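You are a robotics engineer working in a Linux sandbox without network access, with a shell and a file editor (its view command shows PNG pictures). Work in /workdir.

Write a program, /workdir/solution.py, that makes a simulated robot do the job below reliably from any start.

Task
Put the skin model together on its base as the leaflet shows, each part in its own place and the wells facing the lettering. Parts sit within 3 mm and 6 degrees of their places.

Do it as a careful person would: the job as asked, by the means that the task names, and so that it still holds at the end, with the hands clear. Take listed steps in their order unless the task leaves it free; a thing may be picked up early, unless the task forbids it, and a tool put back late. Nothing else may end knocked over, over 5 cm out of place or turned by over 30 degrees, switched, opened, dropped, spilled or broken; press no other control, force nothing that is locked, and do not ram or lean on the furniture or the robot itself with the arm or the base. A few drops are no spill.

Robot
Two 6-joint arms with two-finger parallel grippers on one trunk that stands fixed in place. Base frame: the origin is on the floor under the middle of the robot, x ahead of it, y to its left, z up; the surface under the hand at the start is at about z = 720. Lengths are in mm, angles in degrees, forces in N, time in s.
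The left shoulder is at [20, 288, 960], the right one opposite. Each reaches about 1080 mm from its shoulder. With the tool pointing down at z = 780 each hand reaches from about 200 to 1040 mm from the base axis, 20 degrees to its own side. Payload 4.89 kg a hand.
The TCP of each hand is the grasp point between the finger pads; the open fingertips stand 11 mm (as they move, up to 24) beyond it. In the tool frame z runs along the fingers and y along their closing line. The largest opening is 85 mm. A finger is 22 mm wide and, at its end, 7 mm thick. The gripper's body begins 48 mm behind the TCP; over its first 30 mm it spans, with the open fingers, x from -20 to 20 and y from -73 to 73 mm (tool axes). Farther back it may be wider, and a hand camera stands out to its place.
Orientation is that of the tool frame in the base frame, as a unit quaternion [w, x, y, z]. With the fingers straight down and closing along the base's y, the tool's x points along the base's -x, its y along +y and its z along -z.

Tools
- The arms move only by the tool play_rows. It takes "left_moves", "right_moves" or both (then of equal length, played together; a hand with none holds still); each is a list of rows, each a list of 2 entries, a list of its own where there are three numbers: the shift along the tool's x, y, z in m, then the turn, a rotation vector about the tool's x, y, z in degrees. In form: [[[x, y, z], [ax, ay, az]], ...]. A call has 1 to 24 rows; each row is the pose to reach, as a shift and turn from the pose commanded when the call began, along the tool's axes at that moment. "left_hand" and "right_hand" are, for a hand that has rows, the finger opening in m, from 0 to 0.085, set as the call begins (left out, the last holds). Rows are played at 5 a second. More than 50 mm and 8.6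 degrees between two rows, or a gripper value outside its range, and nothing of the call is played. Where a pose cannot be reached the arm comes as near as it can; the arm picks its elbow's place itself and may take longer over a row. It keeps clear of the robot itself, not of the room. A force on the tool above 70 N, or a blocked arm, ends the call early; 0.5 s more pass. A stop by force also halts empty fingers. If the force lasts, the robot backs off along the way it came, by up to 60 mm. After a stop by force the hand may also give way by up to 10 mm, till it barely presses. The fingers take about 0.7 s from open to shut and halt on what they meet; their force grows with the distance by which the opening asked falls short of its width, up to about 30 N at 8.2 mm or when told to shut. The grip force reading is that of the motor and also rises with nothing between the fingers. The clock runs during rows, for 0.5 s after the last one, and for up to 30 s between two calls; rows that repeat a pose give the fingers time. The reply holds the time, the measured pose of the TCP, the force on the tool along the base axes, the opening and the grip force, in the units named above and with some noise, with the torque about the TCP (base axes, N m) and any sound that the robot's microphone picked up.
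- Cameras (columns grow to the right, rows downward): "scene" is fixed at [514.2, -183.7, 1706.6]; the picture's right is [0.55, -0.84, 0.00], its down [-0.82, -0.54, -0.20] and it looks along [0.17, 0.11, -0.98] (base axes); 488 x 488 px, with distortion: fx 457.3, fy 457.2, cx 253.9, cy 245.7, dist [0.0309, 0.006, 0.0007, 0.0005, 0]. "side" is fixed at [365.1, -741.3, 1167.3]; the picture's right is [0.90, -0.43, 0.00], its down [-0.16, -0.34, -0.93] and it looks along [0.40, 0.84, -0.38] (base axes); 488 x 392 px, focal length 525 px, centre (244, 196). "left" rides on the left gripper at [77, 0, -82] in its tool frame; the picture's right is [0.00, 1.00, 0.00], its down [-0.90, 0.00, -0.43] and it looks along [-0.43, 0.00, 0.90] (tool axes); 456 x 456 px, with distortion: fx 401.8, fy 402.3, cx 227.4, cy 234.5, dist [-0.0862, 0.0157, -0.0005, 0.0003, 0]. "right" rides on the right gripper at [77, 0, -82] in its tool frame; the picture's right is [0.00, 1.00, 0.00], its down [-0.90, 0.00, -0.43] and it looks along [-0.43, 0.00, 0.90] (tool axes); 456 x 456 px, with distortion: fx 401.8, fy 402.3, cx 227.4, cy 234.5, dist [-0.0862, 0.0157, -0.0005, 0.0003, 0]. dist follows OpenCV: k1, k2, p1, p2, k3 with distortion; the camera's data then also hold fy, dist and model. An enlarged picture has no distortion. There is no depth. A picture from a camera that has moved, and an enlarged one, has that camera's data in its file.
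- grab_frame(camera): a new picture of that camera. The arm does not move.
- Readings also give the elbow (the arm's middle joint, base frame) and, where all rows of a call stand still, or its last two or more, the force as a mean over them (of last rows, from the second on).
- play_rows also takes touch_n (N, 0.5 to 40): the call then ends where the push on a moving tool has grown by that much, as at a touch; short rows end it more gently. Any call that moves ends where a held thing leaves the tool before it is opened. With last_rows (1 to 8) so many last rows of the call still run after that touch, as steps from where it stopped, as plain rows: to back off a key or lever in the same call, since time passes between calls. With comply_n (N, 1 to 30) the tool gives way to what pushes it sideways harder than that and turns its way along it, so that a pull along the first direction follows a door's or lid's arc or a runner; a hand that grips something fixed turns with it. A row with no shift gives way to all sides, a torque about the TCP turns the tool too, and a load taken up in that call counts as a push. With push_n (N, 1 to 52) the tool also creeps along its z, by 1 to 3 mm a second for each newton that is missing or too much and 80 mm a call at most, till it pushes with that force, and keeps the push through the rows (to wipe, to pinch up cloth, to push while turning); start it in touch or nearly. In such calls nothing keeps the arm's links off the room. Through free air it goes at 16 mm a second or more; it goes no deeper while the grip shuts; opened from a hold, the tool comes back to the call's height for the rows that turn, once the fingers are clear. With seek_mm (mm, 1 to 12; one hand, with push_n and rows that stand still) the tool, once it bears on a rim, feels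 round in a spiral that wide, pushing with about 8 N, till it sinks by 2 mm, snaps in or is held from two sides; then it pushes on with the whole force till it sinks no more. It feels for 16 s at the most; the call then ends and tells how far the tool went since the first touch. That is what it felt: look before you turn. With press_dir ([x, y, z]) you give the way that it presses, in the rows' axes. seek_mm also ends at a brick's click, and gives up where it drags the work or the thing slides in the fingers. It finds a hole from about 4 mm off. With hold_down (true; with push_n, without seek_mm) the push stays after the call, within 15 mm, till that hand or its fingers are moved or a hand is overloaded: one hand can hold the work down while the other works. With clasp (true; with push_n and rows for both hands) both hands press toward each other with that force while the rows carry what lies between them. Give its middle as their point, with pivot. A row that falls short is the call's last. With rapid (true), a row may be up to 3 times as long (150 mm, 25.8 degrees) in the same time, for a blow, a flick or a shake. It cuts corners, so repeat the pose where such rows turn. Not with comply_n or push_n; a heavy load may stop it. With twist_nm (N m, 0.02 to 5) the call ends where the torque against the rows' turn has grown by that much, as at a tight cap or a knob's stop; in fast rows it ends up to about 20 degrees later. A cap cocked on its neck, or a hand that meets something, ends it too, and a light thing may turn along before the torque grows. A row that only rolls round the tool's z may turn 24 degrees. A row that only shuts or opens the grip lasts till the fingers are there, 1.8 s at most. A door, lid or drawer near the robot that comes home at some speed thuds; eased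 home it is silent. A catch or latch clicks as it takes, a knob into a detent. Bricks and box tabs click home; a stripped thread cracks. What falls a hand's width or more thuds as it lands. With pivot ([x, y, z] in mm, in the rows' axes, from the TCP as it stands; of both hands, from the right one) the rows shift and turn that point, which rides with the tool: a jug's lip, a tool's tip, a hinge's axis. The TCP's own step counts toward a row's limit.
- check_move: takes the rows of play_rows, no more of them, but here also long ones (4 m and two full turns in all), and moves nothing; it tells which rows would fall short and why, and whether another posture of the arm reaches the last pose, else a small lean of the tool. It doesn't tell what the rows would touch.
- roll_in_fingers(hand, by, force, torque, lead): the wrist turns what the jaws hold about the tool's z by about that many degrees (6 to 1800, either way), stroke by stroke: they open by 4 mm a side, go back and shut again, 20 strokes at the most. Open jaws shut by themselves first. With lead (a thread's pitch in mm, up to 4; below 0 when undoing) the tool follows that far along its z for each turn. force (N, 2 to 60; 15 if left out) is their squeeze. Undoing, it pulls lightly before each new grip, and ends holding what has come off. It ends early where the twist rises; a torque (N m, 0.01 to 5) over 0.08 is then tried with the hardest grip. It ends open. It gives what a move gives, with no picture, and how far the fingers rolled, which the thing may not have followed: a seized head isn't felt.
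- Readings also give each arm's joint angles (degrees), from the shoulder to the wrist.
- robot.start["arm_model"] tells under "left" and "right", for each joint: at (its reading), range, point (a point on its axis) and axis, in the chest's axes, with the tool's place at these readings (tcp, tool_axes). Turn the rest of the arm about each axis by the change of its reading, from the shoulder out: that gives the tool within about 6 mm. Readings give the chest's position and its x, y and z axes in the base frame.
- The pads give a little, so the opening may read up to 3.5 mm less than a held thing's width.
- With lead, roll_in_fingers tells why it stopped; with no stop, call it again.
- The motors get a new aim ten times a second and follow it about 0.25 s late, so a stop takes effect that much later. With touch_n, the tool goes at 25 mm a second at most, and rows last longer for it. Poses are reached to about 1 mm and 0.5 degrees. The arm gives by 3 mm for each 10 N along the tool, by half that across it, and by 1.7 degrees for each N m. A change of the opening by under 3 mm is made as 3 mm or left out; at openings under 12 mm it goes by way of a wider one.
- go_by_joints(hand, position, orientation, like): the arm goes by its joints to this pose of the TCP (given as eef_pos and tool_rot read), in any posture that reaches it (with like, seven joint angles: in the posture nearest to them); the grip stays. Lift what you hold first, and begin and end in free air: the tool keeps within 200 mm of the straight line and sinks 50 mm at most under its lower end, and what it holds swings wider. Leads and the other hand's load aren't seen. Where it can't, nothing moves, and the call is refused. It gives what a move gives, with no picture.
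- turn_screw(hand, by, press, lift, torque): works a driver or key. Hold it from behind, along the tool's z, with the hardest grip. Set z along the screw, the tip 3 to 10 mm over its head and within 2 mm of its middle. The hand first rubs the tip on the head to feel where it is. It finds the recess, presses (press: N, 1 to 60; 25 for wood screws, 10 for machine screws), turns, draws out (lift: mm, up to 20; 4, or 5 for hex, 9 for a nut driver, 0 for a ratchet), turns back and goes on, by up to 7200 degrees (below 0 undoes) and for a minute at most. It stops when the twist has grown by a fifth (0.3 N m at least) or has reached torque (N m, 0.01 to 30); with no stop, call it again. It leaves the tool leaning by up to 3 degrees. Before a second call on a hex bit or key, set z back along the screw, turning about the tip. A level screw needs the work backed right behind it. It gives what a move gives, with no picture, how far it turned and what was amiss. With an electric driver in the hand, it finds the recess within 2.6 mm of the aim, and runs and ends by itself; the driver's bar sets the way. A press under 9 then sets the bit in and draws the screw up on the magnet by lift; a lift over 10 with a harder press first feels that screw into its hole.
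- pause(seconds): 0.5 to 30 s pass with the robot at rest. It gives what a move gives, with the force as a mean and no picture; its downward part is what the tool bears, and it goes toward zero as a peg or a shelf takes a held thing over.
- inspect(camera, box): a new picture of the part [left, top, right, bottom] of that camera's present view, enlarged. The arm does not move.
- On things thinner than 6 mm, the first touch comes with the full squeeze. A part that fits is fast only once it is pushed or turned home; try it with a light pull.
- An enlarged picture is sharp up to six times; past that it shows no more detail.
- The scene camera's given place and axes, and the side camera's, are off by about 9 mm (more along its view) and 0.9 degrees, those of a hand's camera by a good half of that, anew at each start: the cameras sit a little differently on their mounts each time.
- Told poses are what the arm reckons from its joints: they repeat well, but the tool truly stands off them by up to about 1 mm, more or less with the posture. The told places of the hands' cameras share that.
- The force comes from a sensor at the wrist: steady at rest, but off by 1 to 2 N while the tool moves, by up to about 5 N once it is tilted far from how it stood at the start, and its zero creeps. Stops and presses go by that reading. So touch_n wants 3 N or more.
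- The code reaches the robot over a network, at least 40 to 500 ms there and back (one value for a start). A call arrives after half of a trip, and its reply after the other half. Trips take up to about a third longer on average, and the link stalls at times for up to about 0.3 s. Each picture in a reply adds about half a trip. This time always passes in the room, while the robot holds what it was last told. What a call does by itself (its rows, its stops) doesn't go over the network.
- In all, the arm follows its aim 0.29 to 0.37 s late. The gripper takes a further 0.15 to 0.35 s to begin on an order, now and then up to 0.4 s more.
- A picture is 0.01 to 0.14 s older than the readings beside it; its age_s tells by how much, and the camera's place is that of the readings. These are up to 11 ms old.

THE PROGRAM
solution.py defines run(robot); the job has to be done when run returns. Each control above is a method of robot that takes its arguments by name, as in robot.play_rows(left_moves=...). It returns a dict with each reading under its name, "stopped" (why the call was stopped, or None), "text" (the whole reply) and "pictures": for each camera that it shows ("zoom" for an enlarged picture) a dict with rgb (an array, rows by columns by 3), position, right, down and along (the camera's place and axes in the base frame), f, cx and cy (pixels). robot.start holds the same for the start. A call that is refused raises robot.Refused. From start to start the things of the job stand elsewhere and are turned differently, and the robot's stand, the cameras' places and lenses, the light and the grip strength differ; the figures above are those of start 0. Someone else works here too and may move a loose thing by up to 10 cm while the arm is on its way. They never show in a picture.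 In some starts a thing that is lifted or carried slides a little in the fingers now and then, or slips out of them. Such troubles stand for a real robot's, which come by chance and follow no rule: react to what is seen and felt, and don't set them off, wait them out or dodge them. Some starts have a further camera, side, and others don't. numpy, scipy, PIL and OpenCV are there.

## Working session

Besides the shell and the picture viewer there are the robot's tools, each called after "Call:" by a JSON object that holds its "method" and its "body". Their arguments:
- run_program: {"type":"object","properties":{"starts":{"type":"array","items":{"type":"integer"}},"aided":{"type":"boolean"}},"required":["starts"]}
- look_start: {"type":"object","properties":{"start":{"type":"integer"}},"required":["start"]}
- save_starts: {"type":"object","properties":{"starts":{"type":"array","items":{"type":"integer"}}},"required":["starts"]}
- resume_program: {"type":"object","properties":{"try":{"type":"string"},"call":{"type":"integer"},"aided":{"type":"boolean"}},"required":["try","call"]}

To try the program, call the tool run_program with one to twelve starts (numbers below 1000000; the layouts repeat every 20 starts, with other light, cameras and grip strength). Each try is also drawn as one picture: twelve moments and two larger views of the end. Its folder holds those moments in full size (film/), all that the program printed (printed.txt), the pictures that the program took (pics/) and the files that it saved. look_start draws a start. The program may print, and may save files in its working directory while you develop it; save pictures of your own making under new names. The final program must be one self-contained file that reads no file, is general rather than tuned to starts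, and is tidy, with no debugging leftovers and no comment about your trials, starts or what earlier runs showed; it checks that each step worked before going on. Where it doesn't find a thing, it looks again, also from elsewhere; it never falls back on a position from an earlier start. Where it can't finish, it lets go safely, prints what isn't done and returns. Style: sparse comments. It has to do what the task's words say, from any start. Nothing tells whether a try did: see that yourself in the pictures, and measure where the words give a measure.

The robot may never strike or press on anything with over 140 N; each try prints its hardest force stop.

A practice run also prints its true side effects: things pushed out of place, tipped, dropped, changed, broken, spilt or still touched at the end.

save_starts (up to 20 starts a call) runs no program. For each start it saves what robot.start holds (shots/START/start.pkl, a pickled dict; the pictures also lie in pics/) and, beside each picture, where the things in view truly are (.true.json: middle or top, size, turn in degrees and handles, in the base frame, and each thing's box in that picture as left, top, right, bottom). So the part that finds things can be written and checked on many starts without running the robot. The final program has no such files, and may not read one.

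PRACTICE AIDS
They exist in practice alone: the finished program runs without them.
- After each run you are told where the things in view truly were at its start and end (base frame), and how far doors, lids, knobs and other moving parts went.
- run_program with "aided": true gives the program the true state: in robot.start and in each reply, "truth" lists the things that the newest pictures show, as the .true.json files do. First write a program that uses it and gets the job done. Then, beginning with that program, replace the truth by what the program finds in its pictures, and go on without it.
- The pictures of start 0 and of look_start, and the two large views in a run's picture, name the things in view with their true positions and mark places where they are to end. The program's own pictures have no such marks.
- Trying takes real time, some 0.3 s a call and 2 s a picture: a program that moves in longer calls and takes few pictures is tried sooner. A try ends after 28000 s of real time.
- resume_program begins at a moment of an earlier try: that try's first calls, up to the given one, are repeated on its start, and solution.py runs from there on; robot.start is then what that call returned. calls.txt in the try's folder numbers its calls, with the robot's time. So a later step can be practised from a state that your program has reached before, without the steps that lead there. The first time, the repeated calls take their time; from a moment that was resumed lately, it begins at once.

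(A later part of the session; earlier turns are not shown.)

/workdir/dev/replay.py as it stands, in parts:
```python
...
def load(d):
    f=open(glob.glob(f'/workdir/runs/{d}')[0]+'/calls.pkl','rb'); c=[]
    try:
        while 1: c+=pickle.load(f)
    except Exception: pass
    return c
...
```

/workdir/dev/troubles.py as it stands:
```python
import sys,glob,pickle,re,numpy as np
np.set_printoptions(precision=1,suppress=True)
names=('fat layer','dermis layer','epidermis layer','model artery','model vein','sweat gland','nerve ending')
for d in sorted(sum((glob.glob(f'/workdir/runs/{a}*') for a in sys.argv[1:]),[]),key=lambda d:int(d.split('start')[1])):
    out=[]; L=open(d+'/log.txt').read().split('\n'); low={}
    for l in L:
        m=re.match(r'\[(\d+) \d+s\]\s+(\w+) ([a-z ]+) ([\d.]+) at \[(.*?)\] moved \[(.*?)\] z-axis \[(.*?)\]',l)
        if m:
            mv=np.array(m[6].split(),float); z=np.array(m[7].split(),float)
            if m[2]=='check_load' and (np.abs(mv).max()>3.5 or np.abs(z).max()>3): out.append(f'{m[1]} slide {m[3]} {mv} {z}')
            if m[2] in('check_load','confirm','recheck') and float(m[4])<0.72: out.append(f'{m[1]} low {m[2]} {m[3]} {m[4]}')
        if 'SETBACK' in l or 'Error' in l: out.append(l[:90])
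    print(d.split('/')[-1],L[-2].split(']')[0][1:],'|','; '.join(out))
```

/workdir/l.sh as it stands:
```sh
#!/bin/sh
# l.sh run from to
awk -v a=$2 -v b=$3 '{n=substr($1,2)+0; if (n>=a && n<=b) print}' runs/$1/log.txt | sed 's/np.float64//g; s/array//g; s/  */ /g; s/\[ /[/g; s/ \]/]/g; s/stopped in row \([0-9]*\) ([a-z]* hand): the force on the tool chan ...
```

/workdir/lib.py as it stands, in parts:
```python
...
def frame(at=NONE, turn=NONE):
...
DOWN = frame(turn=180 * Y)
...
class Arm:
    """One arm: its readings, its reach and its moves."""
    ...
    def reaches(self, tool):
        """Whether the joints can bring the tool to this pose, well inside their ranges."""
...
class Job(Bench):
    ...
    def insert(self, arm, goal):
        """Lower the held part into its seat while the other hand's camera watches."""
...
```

```bash
cd /workdir && python3 dev/troubles.py 016 | cut -c1-1500; ./l.sh 016_start6 100 220 | tail -60; tail -30 runs/016_start6/calls.txt | cut -c1-250
```

```text
016_start6 213 392s | [130 250s] SETBACK the right arm was stopped on its way; [131 251s] SETBACK the right arm was stopped on its way; [144 274s] SETBACK the right arm was stopped on its way; [157 297s] SETBACK the right arm was stopped on its way; [158 298s] SETBACK the right arm was stopped on its way; [171 321s] SETBACK the right arm was stopped on its way; [184 344s] SETBACK the right arm was stopped on its way; [185 345s] SETBACK the right arm was stopped on its way; [198 367s] SETBACK the right arm was stopped on its way; [199 368s] SETBACK the right arm was stopped on its way; [212 391s] SETBACK the right arm was stopped on its way; [213 392s] SETBACK the right arm was stopped on its way
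016_start8 318 703s | 147 slide dermis [-0.   0.3 -7.5] [-0.2 -0.1]
016_start12 309 622s | 
016_start13 337 626s | 281 low recheck epidermis 0.71; 281 low recheck epidermis 0.71; 294 low recheck epidermis 0.10; 294 low recheck epidermis 0.42; [294 556s] SETBACK the epidermis is no longer where it was
016_start15 329 603s | 244 low check_load left hair 0.71; 244 low check_load left hair 0.71; 244 low check_load left hair 0.71; 274 slide right hair [ -0.3   0.5 -12.6] [-0.1 -0.3]; 290 low recheck epidermis 0.71; 290 low recheck epidermis 0.71
016_start18 329 576s | 164 low recheck sweat gland 0.71; 164 low recheck sweat gland 0.71; 174 slide sweat gland [-0.  -0.9 -9.1] [0.4 1. ]; 233 low check_load left hair 0.71; 233 low check_load left hair 0.71; 233 low check_load left hair 0.71
[100 199s] examine vein 0.85 at [752.8 -154.8 736.9] moved [-1.4 5.6 6.8] z-axis [0.7 0.1] err [2.8 5.2 -5.1] true yaw -90.0 tilt 0
[102 203s] examine vein 0.95 at [749.8 -160 742.5] moved [-3 -5.2 5.6] z-axis [-0 0.8] err [-0.2 0 0.5] true yaw -90.0 tilt 0
[102 203s] plan_to_seat vein 1.5 right grip [0 0 26.3] open 20.0 pick [-0 -0.] -0 place [0 -0.] -0 at [705.3 24.3 776.7] cpu 0.1
[105 209s] recheck vein 0.96 at [750.2 -160.1 742.5] moved [0.4 -0.1 0.] z-axis [-0 0.] err [0.2 -0.1 0.5] true yaw -90.0 tilt 0
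[108 214s] play right [750.6, -160.8, 762.6] F [-0.5, 0.2, -0.4] w 19.5 
[109 215s] play right [750.6, -160.8, 762.6] F [-0.5, 0.3, -0.2] w 11.5 
[116 227s] model fat layer 0.94 best 0.93 moved [0.2 -0.1 -0.]
[116 227s] check_load vein 0.86 at [705.2 23.3 808.5] moved [-0.2 0.1 0.3] z-axis [-0 0.4] err [0.2 -0.7 0.5] true yaw -90.0 tilt 1
[118 232s] play right [705.6, 23.7, 799.8] F [0.5, -0.1, 0.5] w 11.5 TOUCH5
[124 238s] model fat layer 0.95 best 0.95 moved [0.1 -0.1 0.]
[124 238s] confirm vein 0.87 at [705.2 24 776.1] moved [-0.1 -0.3 -0.1] z-axis [-0.1 0.3] err [0.2 -0 0.1] true yaw -90.0 tilt 0
[125 242s] advance vein done=True (([0., 0., 0.]), (1.4689833217158003e-18)) cpu 1.9
[127 244s] examine dermis 0.99 at [886.4 -22 746.6] moved [-0.3 0.4 -1.2] z-axis [-0.1 -0.] err [-0.6 0 0.6] true yaw -94.0 tilt 0
[129 248s] examine dermis 0.99 at [887.3 -21.8 745.8] moved [0.9 0.2 -0.8] z-axis [-0.3 -0.2] err [0.3 0.2 -0.2] true yaw -94.0 tilt 0
[129 248s] plan_to_seat dermis 0.2 right grip [0 0 35.9] open 68.0 pick [0.2 -0.3] 86 place [-0 0.] 90 at [705.4 40.3 776.4] cpu 0.0
[130 250s] SETBACK the right arm was stopped on its way
[131 251s] SETBACK the right arm was stopped on its way
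[133 255s] seek_base base 0.89 at [705.4 40.1 739.4] moved [-0.6 8.1 -0.] z-axis [-0 0.] 
[139 255s] search dermis (([886.8, -22.3, 747.6]), (1.0)) err [-0.2 -0.3 1.6] true yaw -94.0 tilt 0 cpu 6.6
[141 268s] examine dermis 0.98 at [886.4 -21.9 746.9] moved [-0.4 0.5 -0.7] z-axis [-0.1 -0.1] err [-0.6 0.1 0.9] true yaw -94.0 tilt 0
[143 272s] examine dermis 0.99 at [887.4 -21.7 745.8] moved [1.1 0.2 -1.] z-axis [-0.3 -0.3] err [0.4 0.3 -0.2] true yaw -94.0 tilt 0
[143 272s] plan_to_seat dermis 0.2 right grip [0 0 35.9] open 68.0 pick [0.3 -0.3] 86 place [-0 0.] 90 at [705.4 40.3 776.4] cpu 0.0
[144 274s] SETBACK the right arm was stopped on its way
[146 278s] seek_base base 0.89 at [705.4 40.1 739.4] moved [-0.6 8.1 -0.] z-axis [-0 0.] 
[152 278s] search dermis (([886.8, -22.3, 747.5]), (1.0)) err [-0.2 -0.3 1.5] true yaw -94.0 tilt 0 cpu 6.2
[154 291s] examine dermis 0.98 at [886.5 -22.1 746.7] moved [-0.3 0.3 -0.9] z-axis [-0 -0.1] err [-0.5 -0.1 0.7] true yaw -94.0 tilt 0
[156 295s] examine dermis 0.99 at [887.4 -21.9 745.8] moved [0.9 0.2 -0.8] z-axis [-0.3 -0.2] err [0.4 0.1 -0.2] true yaw -94.0 tilt 0
[156 295s] plan_to_seat dermis 0.2 right grip [0 0 35.9] open 68.0 pick [0.2 -0.3] 86 place [-0 0.] 90 at [705.4 40.3 776.4] cpu 0.0
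[157 297s] SETBACK the right arm was stopped on its way
[158 298s] SETBACK the right arm was stopped on its way
[160 302s] seek_base base 0.89 at [705.4 40.1 739.4] moved [-0.6 8.1 -0.] z-axis [-0 0.] 
[166 302s] search dermis (([886.7, -22.4, 747.8]), (1.0)) err [-0.3 -0.4 1.8] true yaw -94.0 tilt 0 cpu 6.4
[168 315s] examine dermis 0.98 at [886.7 -22 746.8] moved [-0 0.4 -0.9] z-axis [-0.1 -0.] err [-0.3 0 0.8] true yaw -94.0 tilt 0
[170 319s] examine dermis 0.99 at [887.2 -21.9 746.3] moved [0.6 0.1 -0.6] z-axis [-0.2 -0.1] err [0.2 0.1 0.3] true yaw -94.0 tilt 0
[170 319s] plan_to_seat dermis 0.2 right grip [0 0 35.9] open 68.0 pick [0.1 -0.2] 86 place [-0 0.] 90 at [705.4 40.3 776.4] cpu 0.1
[171 321s] SETBACK the right arm was stopped on its way
[173 325s] seek_base base 0.89 at [705.4 40.1 739.4] moved [-0.6 8.1 -0.] z-axis [-0 0.] 
[179 325s] search dermis (([886.7, -22.3, 747.6]), (1.0)) err [-0.3 -0.3 1.6] true yaw -94.0 tilt 0 cpu 6.1
[181 338s] examine dermis 0.98 at [886.4 -22.1 746.6] moved [-0.3 0.3 -1.] z-axis [-0.1 -0.] err [-0.6 -0.1 0.6] true yaw -94.0 tilt 0
[183 341s] examine dermis 0.99 at [887.3 -21.8 745.8] moved [0.9 0.3 -0.8] z-axis [-0.2 -0.2] err [0.3 0.2 -0.2] true yaw -94.0 tilt 0
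[183 341s] plan_to_seat dermis 0.2 right grip [0 0 35.9] open 68.0 pick [0.2 -0.2] 86 place [-0 0.] 90 at [705.4 40.3 776.4] cpu 0.0
[184 344s] SETBACK the right arm was stopped on its way
[185 345s] SETBACK the right arm was stopped on its way
[187 349s] seek_base base 0.89 at [705.4 40.1 739.4] moved [-0.6 8.1 -0.] z-axis [-0 0.] 
[193 349s] search dermis (([886.7, -22.3, 747.8]), (1.0)) err [-0.3 -0.3 1.8] true yaw -94.0 tilt 0 cpu 6.1
[195 361s] examine dermis 0.98 at [886.7 -21.8 746.9] moved [-0 0.5 -0.9] z-axis [-0.1 -0.1] err [-0.3 0.2 0.9] true yaw -94.0 tilt 0
[197 365s] examine dermis 0.99 at [887.3 -21.9 746.2] moved [0.6 -0.1 -0.6] z-axis [-0.2 -0.2] err [0.3 0.1 0.2] true yaw -94.0 tilt 0
[197 365s] plan_to_seat dermis 0.2 right grip [0 0 35.9] open 68.0 pick [0.2 -0.2] 86 place [-0 0.] 90 at [705.4 40.3 776.4] cpu 0.0
[198 367s] SETBACK the right arm was stopped on its way
[199 368s] SETBACK the right arm was stopped on its way
[201 373s] seek_base base 0.89 at [705.4 40.1 739.4] moved [-0.6 8.1 -0.] z-axis [-0 0.] 
[207 373s] search dermis (([886.7, -22.4, 747.7]), (1.0)) err [-0.3 -0.4 1.7] true yaw -94.0 tilt 0 cpu 6.4
[209 385s] examine dermis 0.99 at [886.5 -21.9 746.8] moved [-0.2 0.4 -0.9] z-axis [-0.1 -0.1] err [-0.5 0.1 0.8] true yaw -94.0 tilt 0
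[211 389s] examine dermis 0.99 at [887.4 -21.8 746.] moved [0.8 0.2 -0.8] z-axis [-0.3 -0.2] err [0.4 0.2 -0.] true yaw -94.0 tilt 0
[211 389s] plan_to_seat dermis 0.2 right grip [0 0 35.9] open 68.0 pick [0.2 -0.3] 86 place [-0 0.] 90 at [705.4 40.3 776.4] cpu 0.0
[212 391s] SETBACK the right arm was stopped on its way
[213 392s] SETBACK the right arm was stopped on its way
185 344.6 s play_rows
186 349.0 s play_rows
187 349.1 s inspect
188 349.7 s inspect
189 349.8 s inspect
190 349.9 s inspect
191 350.1 s inspect
192 350.2 s inspect
193 350.3 s inspect
194 361.4 s play_rows
195 361.5 s inspect
196 365.3 s play_rows
197 365.4 s inspect
198 367.3 s play_rows
199 368.3 s play_rows
200 372.7 s play_rows
201 372.8 s inspect
202 373.3 s inspect
203 373.5 s inspect
204 373.6 s inspect
205 373.7 s inspect
206 373.9 s inspect
207 374.0 s inspect
208 385.4 s play_rows
209 385.5 s inspect
210 389.2 s play_rows
211 389.3 s inspect
212 391.2 s play_rows
213 392.2 s play_rows
214 396.6 s play_rows
```

View /workdir/runs/016_start6/film.png

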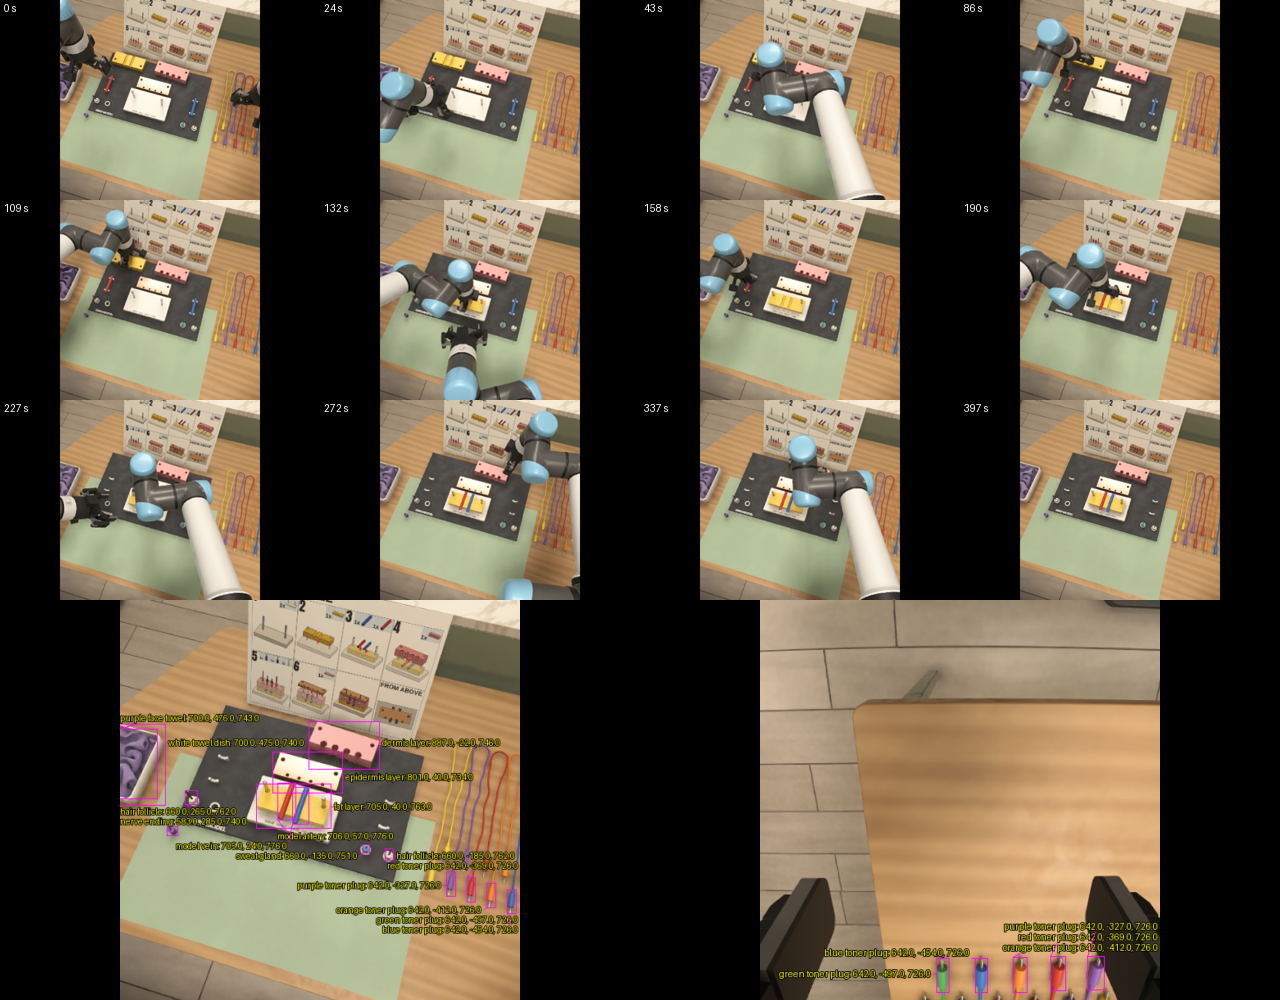

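```bash
cd /workdir && cat > dev/call.py <<'E'
import sys,pickle,numpy as np
np.set_printoptions(precision=3,suppress=True,linewidth=200)
f=open(f'/workdir/runs/{sys.argv[1]}/calls.pkl','rb'); want=set(map(int,sys.argv[2:])); i=0
while i<=max(want):
    (name,kw,r),=pickle.load(f)
    if i in want:
        print(i,name,{k:(np.array(v).reshape(-1,6)[[0,-1]], len(v)) if 'moves' in k else v for k,v in kw.items()}); print(r['text'][:900]); print('stopped',r['stopped'])
    i+=1
E
python3 dev/call.py 016_start6 128 130 131
```

```text
128 play_rows {'right_moves': (array([[ -0.005,  -0.006,   0.001,  -1.272,   0.961,  -6.513],
       [ -0.062,  -0.073,   0.018, -20.672,   0.02 , -77.36 ]]), 14), 'right_hand': 0.085}
t: 247.8
left_eef_pos: [389.9, 480.1, 909.1]
left_tool_rot: [0.0, 0.002, 1.0, -0.002]
left_wrist_force: [0.5, 0.2, -0.3]
left_torque: [-0.03, 0.06, 0.01]
left_width: 85.1
left_finger_force: 0.0
left_joint angles: [-34.1, -16.3, 0.0, 139.8, 123.4, 89.8, -34.2]
left_elbow: [-34.9, 347.0, 1368.1]
right_eef_pos: [874.7, -97.6, 890.8]
right_tool_rot: [0.102, -0.639, 0.758, 0.083]
right_wrist_force: [0.6, 0.0, -0.3]
right_torque: [-0.03, 0.08, 0.0]
right_width: 84.8
right_finger_force: 0.0
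right_joint angles: [8.8, 55.7, 0.0, 46.6, 107.4, 75.8, -70.8]
right_elbow: [406.2, -358.9, 1199.0]
right joints allow a turn about the tool's z of: [240.0, -100.0]
chest position: [-0.0, -0.2, 960.1]
chest axes: [[1.0, 0.0, 0.0], [0.0, 1.0, 0.0], [0.0, 0.0, 1.0]]
stopped None
130 play_rows {'right_moves': (array([[-0.025,  0.   ,  0.007, -0.035,  4.928, -2.043],
       [-0.068,  0.001,  0.042, -0.629, 14.777, -6.1  ]]), 5), 'right_hand': 0.085}
t: 249.8
left_eef_pos: [389.3, 480.5, 909.2]
left_tool_rot: [0.0, 0.001, 1.0, -0.002]
left_wrist_force: [0.5, -0.1, -0.8]
left_torque: [0.03, 0.06, 0.0]
left_width: 85.1
left_finger_force: 0.0
left_joint angles: [-34.2, -16.4, 0.0, 139.9, 123.3, 89.8, -34.3]
left_elbow: [-36.1, 347.1, 1367.9]
right_eef_pos: [886.0, -28.8, 889.8]
right_tool_rot: [0.012, -0.68, 0.733, 0.006]
right_wrist_force: [0.3, -0.4, -0.8]
right_torque: [0.07, 0.04, 0.0]
right_width: 84.8
right_finger_force: 0.0
right_joint angles: [16.6, 77.1, 0.0, 1.9, 80.0, 88.7, -69.1]
right_elbow: [455.1, -295.1, 1055.1]
right hand out of reach, approached as far as the arm can: row 3 (row 3: joint 3 at its end (1 is at the shoulder); short by 7.0 mm and 1.0 degrees)
right joints allow a turn about the tool's z of: [240.0, -100.0]
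chest position: [-0.0, -0.2, 960.1]
chest axes: [[1.0, 0.0001, 0.0], [-0.0001, 1.0, 0.0], [0.0, 0.0,
stopped None
131 play_rows {'right_moves': (array([[-0.001, -0.   , -0.02 , -0.   ,  0.   ,  0.   ],
       [ 0.487,  0.46 , -0.036,  0.756,  1.512, 85.698]]), 17)}
t: 250.8
left_eef_pos: [389.6, 480.2, 909.2]
left_tool_rot: [0.0, 0.002, 1.0, -0.002]
left_wrist_force: [0.3, -0.1, -0.7]
left_torque: [0.03, 0.03, 0.0]
left_width: 85.1
left_finger_force: 0.1
left_joint angles: [-34.1, -16.4, 0.0, 139.8, 123.3, 89.8, -34.3]
left_elbow: [-34.9, 347.1, 1368.1]
right_eef_pos: [884.7, -29.2, 900.9]
right_tool_rot: [0.014, -0.68, 0.733, 0.005]
right_wrist_force: [0.3, 0.1, -0.8]
right_torque: [-0.01, 0.05, -0.01]
right_width: 84.8
right_finger_force: 0.1
right_joint angles: [16.6, 76.2, 0.0, 2.2, 79.6, 88.7, -69.1]
right_elbow: [453.8, -296.0, 1062.1]
right hand out of reach, approached as far as the arm can: row 1 (row 1: joint 3 at its end (1 is at the shoulder); short by 9.0 mm and 0.0 degrees)
right joints allow a turn about the tool's z of: [240.0, -100.0]
chest position: [-0.0, -0.2, 960.1]
chest axes: [[1.0, 0.0, 0.0], [0.0, 1.0, 0.0], [0.0, 0.0, 1.0]
stopped None
```

```bash
cd /workdir && ls dev && sed -n 1,60p dev/t_mc.py && cat > dev/t_reach.py <<'E'
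import sys,pickle,time; sys.path.insert(0,'/workdir')
from lib import *
class R: start=pickle.load(open('/workdir/shots/6/start.pkl','rb'))
a=Arm(R,'right')
print(a.model['range'], a.model['point'])
t=time.time();n=0
for yaw in (0,90,-90):
  for y in (0,100,-200):
    row=[]
    for z in (750,780,810,850,890,930,970):
        x=800
        while a.reaches(frame((x,y,z),yaw*Z)@DOWN): x+=4;n+=1
        row.append(x-4)
    print(yaw,y,row)
print((time.time()-t)/n)
E
python3 dev/t_reach.py
```

```text
call.py
collect.py
debug.py
replay.py
t_cal.py
t_find.py
t_mc.py
t_plan.py
troubles.py
util.py
from util import *
from collections import Counter
s,log=next(logs([0]))
class R: start=log['start']
N={'fat layer': 'fat layer', 'dermis': 'dermis layer', 'epidermis': 'epidermis layer', 'artery': 'model artery', 'vein': 'model vein', 'sweat gland': 'sweat gland', 'nerve ending': 'nerve ending'}
J=Job(R); T=truth(log); rng=np.random.default_rng(1)
hairs=sorted([t for t in T if t['name']=='hair follicle'],key=lambda t:t['centre'][1])
n=int(sys.argv[1])
for k in map(int,sys.argv[2:]):
    C=Counter(); worst=0
    for trial in range(n):
        by=rng.choice([-60,40,140]); J.base.pose=frame((705,by,728)); J.board.pose=frame((765,by,720))
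        for i,p in enumerate(J.parts):
            t=[t for t in T if t['name']==N[p.name]][0] if p.name in N else hairs[i==6]
            p.pose=frame(np.array(t['centre'])+(by+10)*Y,(t['yaw']+(90 if p.shape.kind=='layer' else 0))*Z)@frame(-p.shape.middle); p.done=False
            if i<k: p.pose=p.goal; p.done=True
        p=J.parts[k]; rests=p.shape.rests()
        while 1:
            r=rng.choice({'layer':[0,0,0,3,4,5],'peg':[0,1,1,1]}.get(p.shape.kind,[0]))
            at=np.array([rng.uniform(570,900),by+rng.uniform(-280,280),0]) if trial%2 else np.array([rng.uniform(620,800),by+rng.uniform(-130,130),0])
            at[2]=J.floor(at[None])[0]
            p.pose=frame(at,rng.choice([rng.uniform(0,360),90*rng.integers(4)+rng.normal()*5])*Z)@rests[r]
            if clearance(boxes(raised(p.pose,0.5),p.shape.blocks),J.obstacles(p))>0: break
        if trial%4==0 and p.shape.axis is not None and (r or p.shape.kind=='vessel'):   # rolled against a wall
            while 1:
                p.pose=frame(at,90*rng.integers(4)*Z)@rests[r]; d=np.cross(Z,p.pose[:3,:3]@p.shape.axis)*rng.choice([-1,1]); ok=False
                for _ in range(80):
                    if clearance(boxes(raised(p.pose,0.5),p.shape.blocks),J.obstacles(p))<0.4: break
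                    p.pose=frame(d)@p.pose; ok=True
                else: ok=False
                if ok and abs(J.floor(p.middle[None])[0]-at[2])<1: break
                at=np.array([rng.uniform(570,850),by+rng.uniform(-200,200),0]); at[2]=J.floor(at[None])[0]
        st=p.pose; seq=[]
        for _ in range(5):
            t0=time.time()
            if J.plan_to_seat(p,p.pose): seq.append('seat'); break
            elif p.shape.kind=='layer' and (q:=J.plan_to_shove(p,J.plan_to_seat)): seq.append('shove'); p.pose=q.goal
            elif q:=J.plan_to_spot(p,p.pose): seq.append('spot%d'%round(q.goal[2,2])); p.pose=q.goal
            elif q:=J.plan_to_shove(p,J.plan_to_lift): seq.append('push'); p.pose=q.goal
            else: seq.append('FAIL'); break
            worst=max(worst,time.time()-t0)
        C[(int(min(r,4)),*seq)]+=1
        if seq[-1]!='seat': print('  ',p.name,r,by,(carry(st,p.shape.middle)-by*Y).round(),'axis',(st[:3,2] if p.shape.kind=='peg' else st[:3,1])[:2],seq,flush=True)
    print(p.name,dict(C),'worst %.0fs'%worst,flush=True)
[[-170.  170.]
 [ -95.  112.]
 [   0.    0.]
 [   2.  164.]
 [ -66.  273.]
 [-170.  170.]
 [-175.  175.]] [[  60.  -420.     0. ]
 [  69.1 -282.3    0. ]
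 [  69.1 -282.3    0. ]
 [ 226.4 -423.9  391.1]
 [ 600.4 -448.5  276.2]
 [ 608.7 -321.8  276.2]
 [ 708.5 -328.3  176.2]]
0 0 [876, 872, 868, 864, 856, 844, 832]
0 100 [816, 812, 808, 804, 796, 796, 796]
0 -200 [948, 948, 944, 940, 932, 920, 908]
90 0 [876, 872, 868, 864, 856, 844, 832]
90 100 [816, 812, 808, 804, 796, 796, 796]
90 -200 [948, 948, 944, 940, 932, 920, 908]
-90 0 [876, 872, 868, 864, 856, 844, 832]
-90 100 [816, 812, 808, 804, 796, 796, 796]
-90 -200 [948, 948, 944, 940, 932, 920, 908]
0.001332857569710153
```

```bash
cd /workdir && ./l.sh 016_start13 272 340 | cut -c1-190; grep -h "model " runs/016_start*/log.txt | awk '{print $4,$(NF>10?6:5)}' >/dev/null; grep -h " model " runs/016_start*/log.txt | sed 's/.*model //; s/fat layer/fat/' | awk '{k=$1; if(!(k in m)||$2<m[k])m[k]=$2; d=$4-$2; if(d>x[k])x[k]=d} END{for(k in m)print k,m[k],x[k]}'
```

```text
[273 499s] examine epidermis 0.98 at [800.1 40.3 735.7] moved [0.4 1.2 -1.9] z-axis [-0.4 -0.] err [-0.9 0.3 1.7] true yaw -90.0 tilt 0
[277 507s] examine epidermis 0.99 at [800.5 39.3 734.5] moved [0.3 -1 -1.2] z-axis [-0.6 0.2] err [-0.5 -0.7 0.5] true yaw -90.0 tilt 0
[277 507s] plan_to_seat epidermis none cpu 0.4
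[277 507s] plan_to_shove epidermis ('left', ([804.1, 134.3, 755.8]), ([803.8, 21.3, 757.8]), (([-0., 8., 0.]), (-90.15308141876184))) cpu 2.1
[278 515s] play left [802.3, 112.2, 864.9] F [0.0, -0.5, 0.3] w 0.0 
[279 516s] play left [804.0, 133.7, 864.8] F [0.2, -0.5, 0.3] w 0.0 
[281 521s] recheck epidermis 0.71 at [800.4 39.6 735.] moved [-0 0.3 0.] z-axis [-0.6 0.1] err [-0.6 -0.4 1.] true yaw -90.0 tilt 0
[281 521s] recheck epidermis 0.71 at [800.5 39.6 735.] moved [0 0.3 0.] z-axis [-0.6 0.1] err [-0.5 -0.4 1.] true yaw -90.0 tilt 0
[282 523s] play left [804.3, 133.8, 755.6] F [0.0, -0.3, 0.8] w 0.0 
[283 528s] play left [804.0, 36.4, 756.7] F [0.2, 0.1, 0.6] w 0.0 
[284 530s] play left [803.9, 21.3, 756.9] F [0.1, -0.2, 0.7] w 0.0 
[285 531s] advance epidermis done=False cpu 3.4
[288 539s] examine epidermis 0.91 at [799.7 -66.1 735.1] moved [-0.8 -0.6 0.1] z-axis [-0.2 0.] err [-1.3 -1.1 1.1] true yaw -90.0 tilt 0
[290 544s] examine epidermis 0.95 at [800.2 -65.4 734.4] moved [0.5 0.7 -0.7] z-axis [-0.5 0.2] err [-0.8 -0.4 0.4] true yaw -90.0 tilt 0
[290 544s] plan_to_seat epidermis 1.6 right grip [0 -14 22.9] open 68.0 pick [-0.2 -0.5] 90 place [-0 0.] 90 at [704.5 39.3 812.] cpu 0.2
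[294 556s] recheck epidermis 0.10 at [800 -65.6 735.] moved [-0.2 -0.1 0.] z-axis [-0.5 0.2] err [-23 -69.6 1.] true yaw -91.0 tilt 0
[294 556s] recheck epidermis 0.42 at [821.4 -52.7 735.] moved [21.2 12.7 -0.] z-axis [-0.4 0.2] err [-1.6 -56.7 1.] true yaw -91.0 tilt 0
[294 556s] SETBACK the epidermis is no longer where it was
[296 561s] seek_base base 0.83 at [704.5 39.2 739.] moved [-1.5 7.2 -0.] z-axis [-0 0.] 
[302 561s] search epidermis (([821.3, 3.5, 737.7]), (1.0)) err [-1.7 -0.5 3.7] true yaw -91.0 tilt 0 cpu 7.5
[305 576s] examine epidermis 0.98 at [821.7 3.5 734.9] moved [0.4 -0 -2.8] z-axis [-0.2 0.] err [-1.3 -0.5 0.9] true yaw -91.0 tilt 0
[308 580s] examine epidermis 0.99 at [822.1 3.7 734.4] moved [0.5 0.2 -0.5] z-axis [-0.3 0.3] err [-0.9 -0.3 0.4] true yaw -91.0 tilt 0
[308 580s] plan_to_seat epidermis 1.1 left grip [0 0 22.9] open 68.0 pick [-0.3 -0.3] -91 place [-0 -0.] -90 at [704.5 39.3 812.] cpu 0.1
[311 588s] recheck epidermis 0.98 at [822.2 4.3 735.1] moved [0.1 0.6 0.] z-axis [-0.3 0.2] err [-0.8 0.3 1.1] true yaw -91.0 tilt 0
[314 592s] play left [822.5, 4.7, 750.8] F [0.0, -0.6, 0.5] w 67.9 
[315 595s] play left [822.5, 4.7, 750.8] F [-0.1, -0.4, 0.8] w 56.1 
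[321 604s] model dermis 0.89 best 0.87 moved [-0.1 0.1 0.]
[321 604s] check_load epidermis 0.98 at [703.6 38.6 882.] moved [-0.4 0.2 -0.4] z-axis [-0 -0.4] err [-0.4 -0.4 0.] true yaw -91.0 tilt 0
[323 608s] play left [704.4, 40.2, 869.5] F [-0.3, -0.9, -0.1] w 56.1 
[325 608s] model dermis 0.81 best 0.82 moved [0 0 -0.1]
[325 608s] check_load epidermis 0.94 at [704.2 39.4 853.4] moved [0 -0.1 0.] z-axis [-0.3 0.2] err [-0.8 -0.6 0.4] true yaw -90.0 tilt 0
[326 612s] play left [704.7, 39.8, 843.4] F [-0.1, 0.8, -0.2] w 56.1 TOUCH9
[329 613s] model dermis 0.66 best 0.66 moved [0 0 0.]
[329 613s] check_load epidermis 0.96 at [704.4 38.8 832.2] moved [-0 -0.1 -0.1] z-axis [0.1 0.1] err [-0.6 -0.2 0.2] true yaw -90.0 tilt 0
[330 616s] play left [704.5, 39.8, 834.7] F [0.1, -0.3, 2.5] w 56.1 
[336 622s] model dermis 0.81 best 0.80 moved [-0 0.1 0.]
[336 622s] confirm epidermis 0.94 at [704.4 39.1 818.6] moved [-0.1 -0.1 0.1] z-axis [-0.2 -0.] err [-0.6 0.1 0.6] true yaw -90.0 tilt 0
[337 626s] advance epidermis done=True (([0., 0., 0.]), (1.5737245765768152e-17)) cpu 11.2
base 0.84 0.01
fat 0.76 0.01
dermis 0.66 0.02
```

```bash
cd /workdir && cat o.py ed.py; python3 o.py 016_start13 281 296 329
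```

```text
import sys,cv2,glob,numpy as np
# o.py run-folder call numbers... -> v/a.png
d=glob.glob('runs/'+sys.argv[1]+'*')[0]; tiles=[]
for n in sys.argv[2:]:
    for f in glob.glob(f'{d}/o{int(n):03d}_*.jpg'):
        im=cv2.imread(f)
        for i in range(0,im.shape[1],456):
            t=cv2.resize(im[:,i:i+456],(380,380),interpolation=cv2.INTER_AREA); cv2.putText(t,f.split('/')[-1][:-4],(3,14),0,0.5,(0,0,255),1); tiles.append(t)
c=min(4,len(tiles))
while len(tiles)%c: tiles.append(np.zeros_like(tiles[0]))
cv2.imwrite('v/a.png',np.vstack([np.hstack(tiles[i:i+c]) for i in range(0,len(tiles),c)]))
def sub(p, a, b, n=1):
    s=open(p).read(); assert s.count(a)>=1, (p,a); open(p,'w').write(s.replace(a,b) if n==0 else s.replace(a,b,n))
def span(p, a, b, new):
    s=open(p).read(); i=s.index(a); j=s.index(b,i) if b else len(s); open(p,'w').write(s[:i]+new+s[j:])
A,B,C,D,E,F=['/workdir/src/'+n+'.py' for n in 'a_geom b_shapes c_vision d_arm e_bench f_job'.split()]
G='/workdir/dev/debug.py'
```

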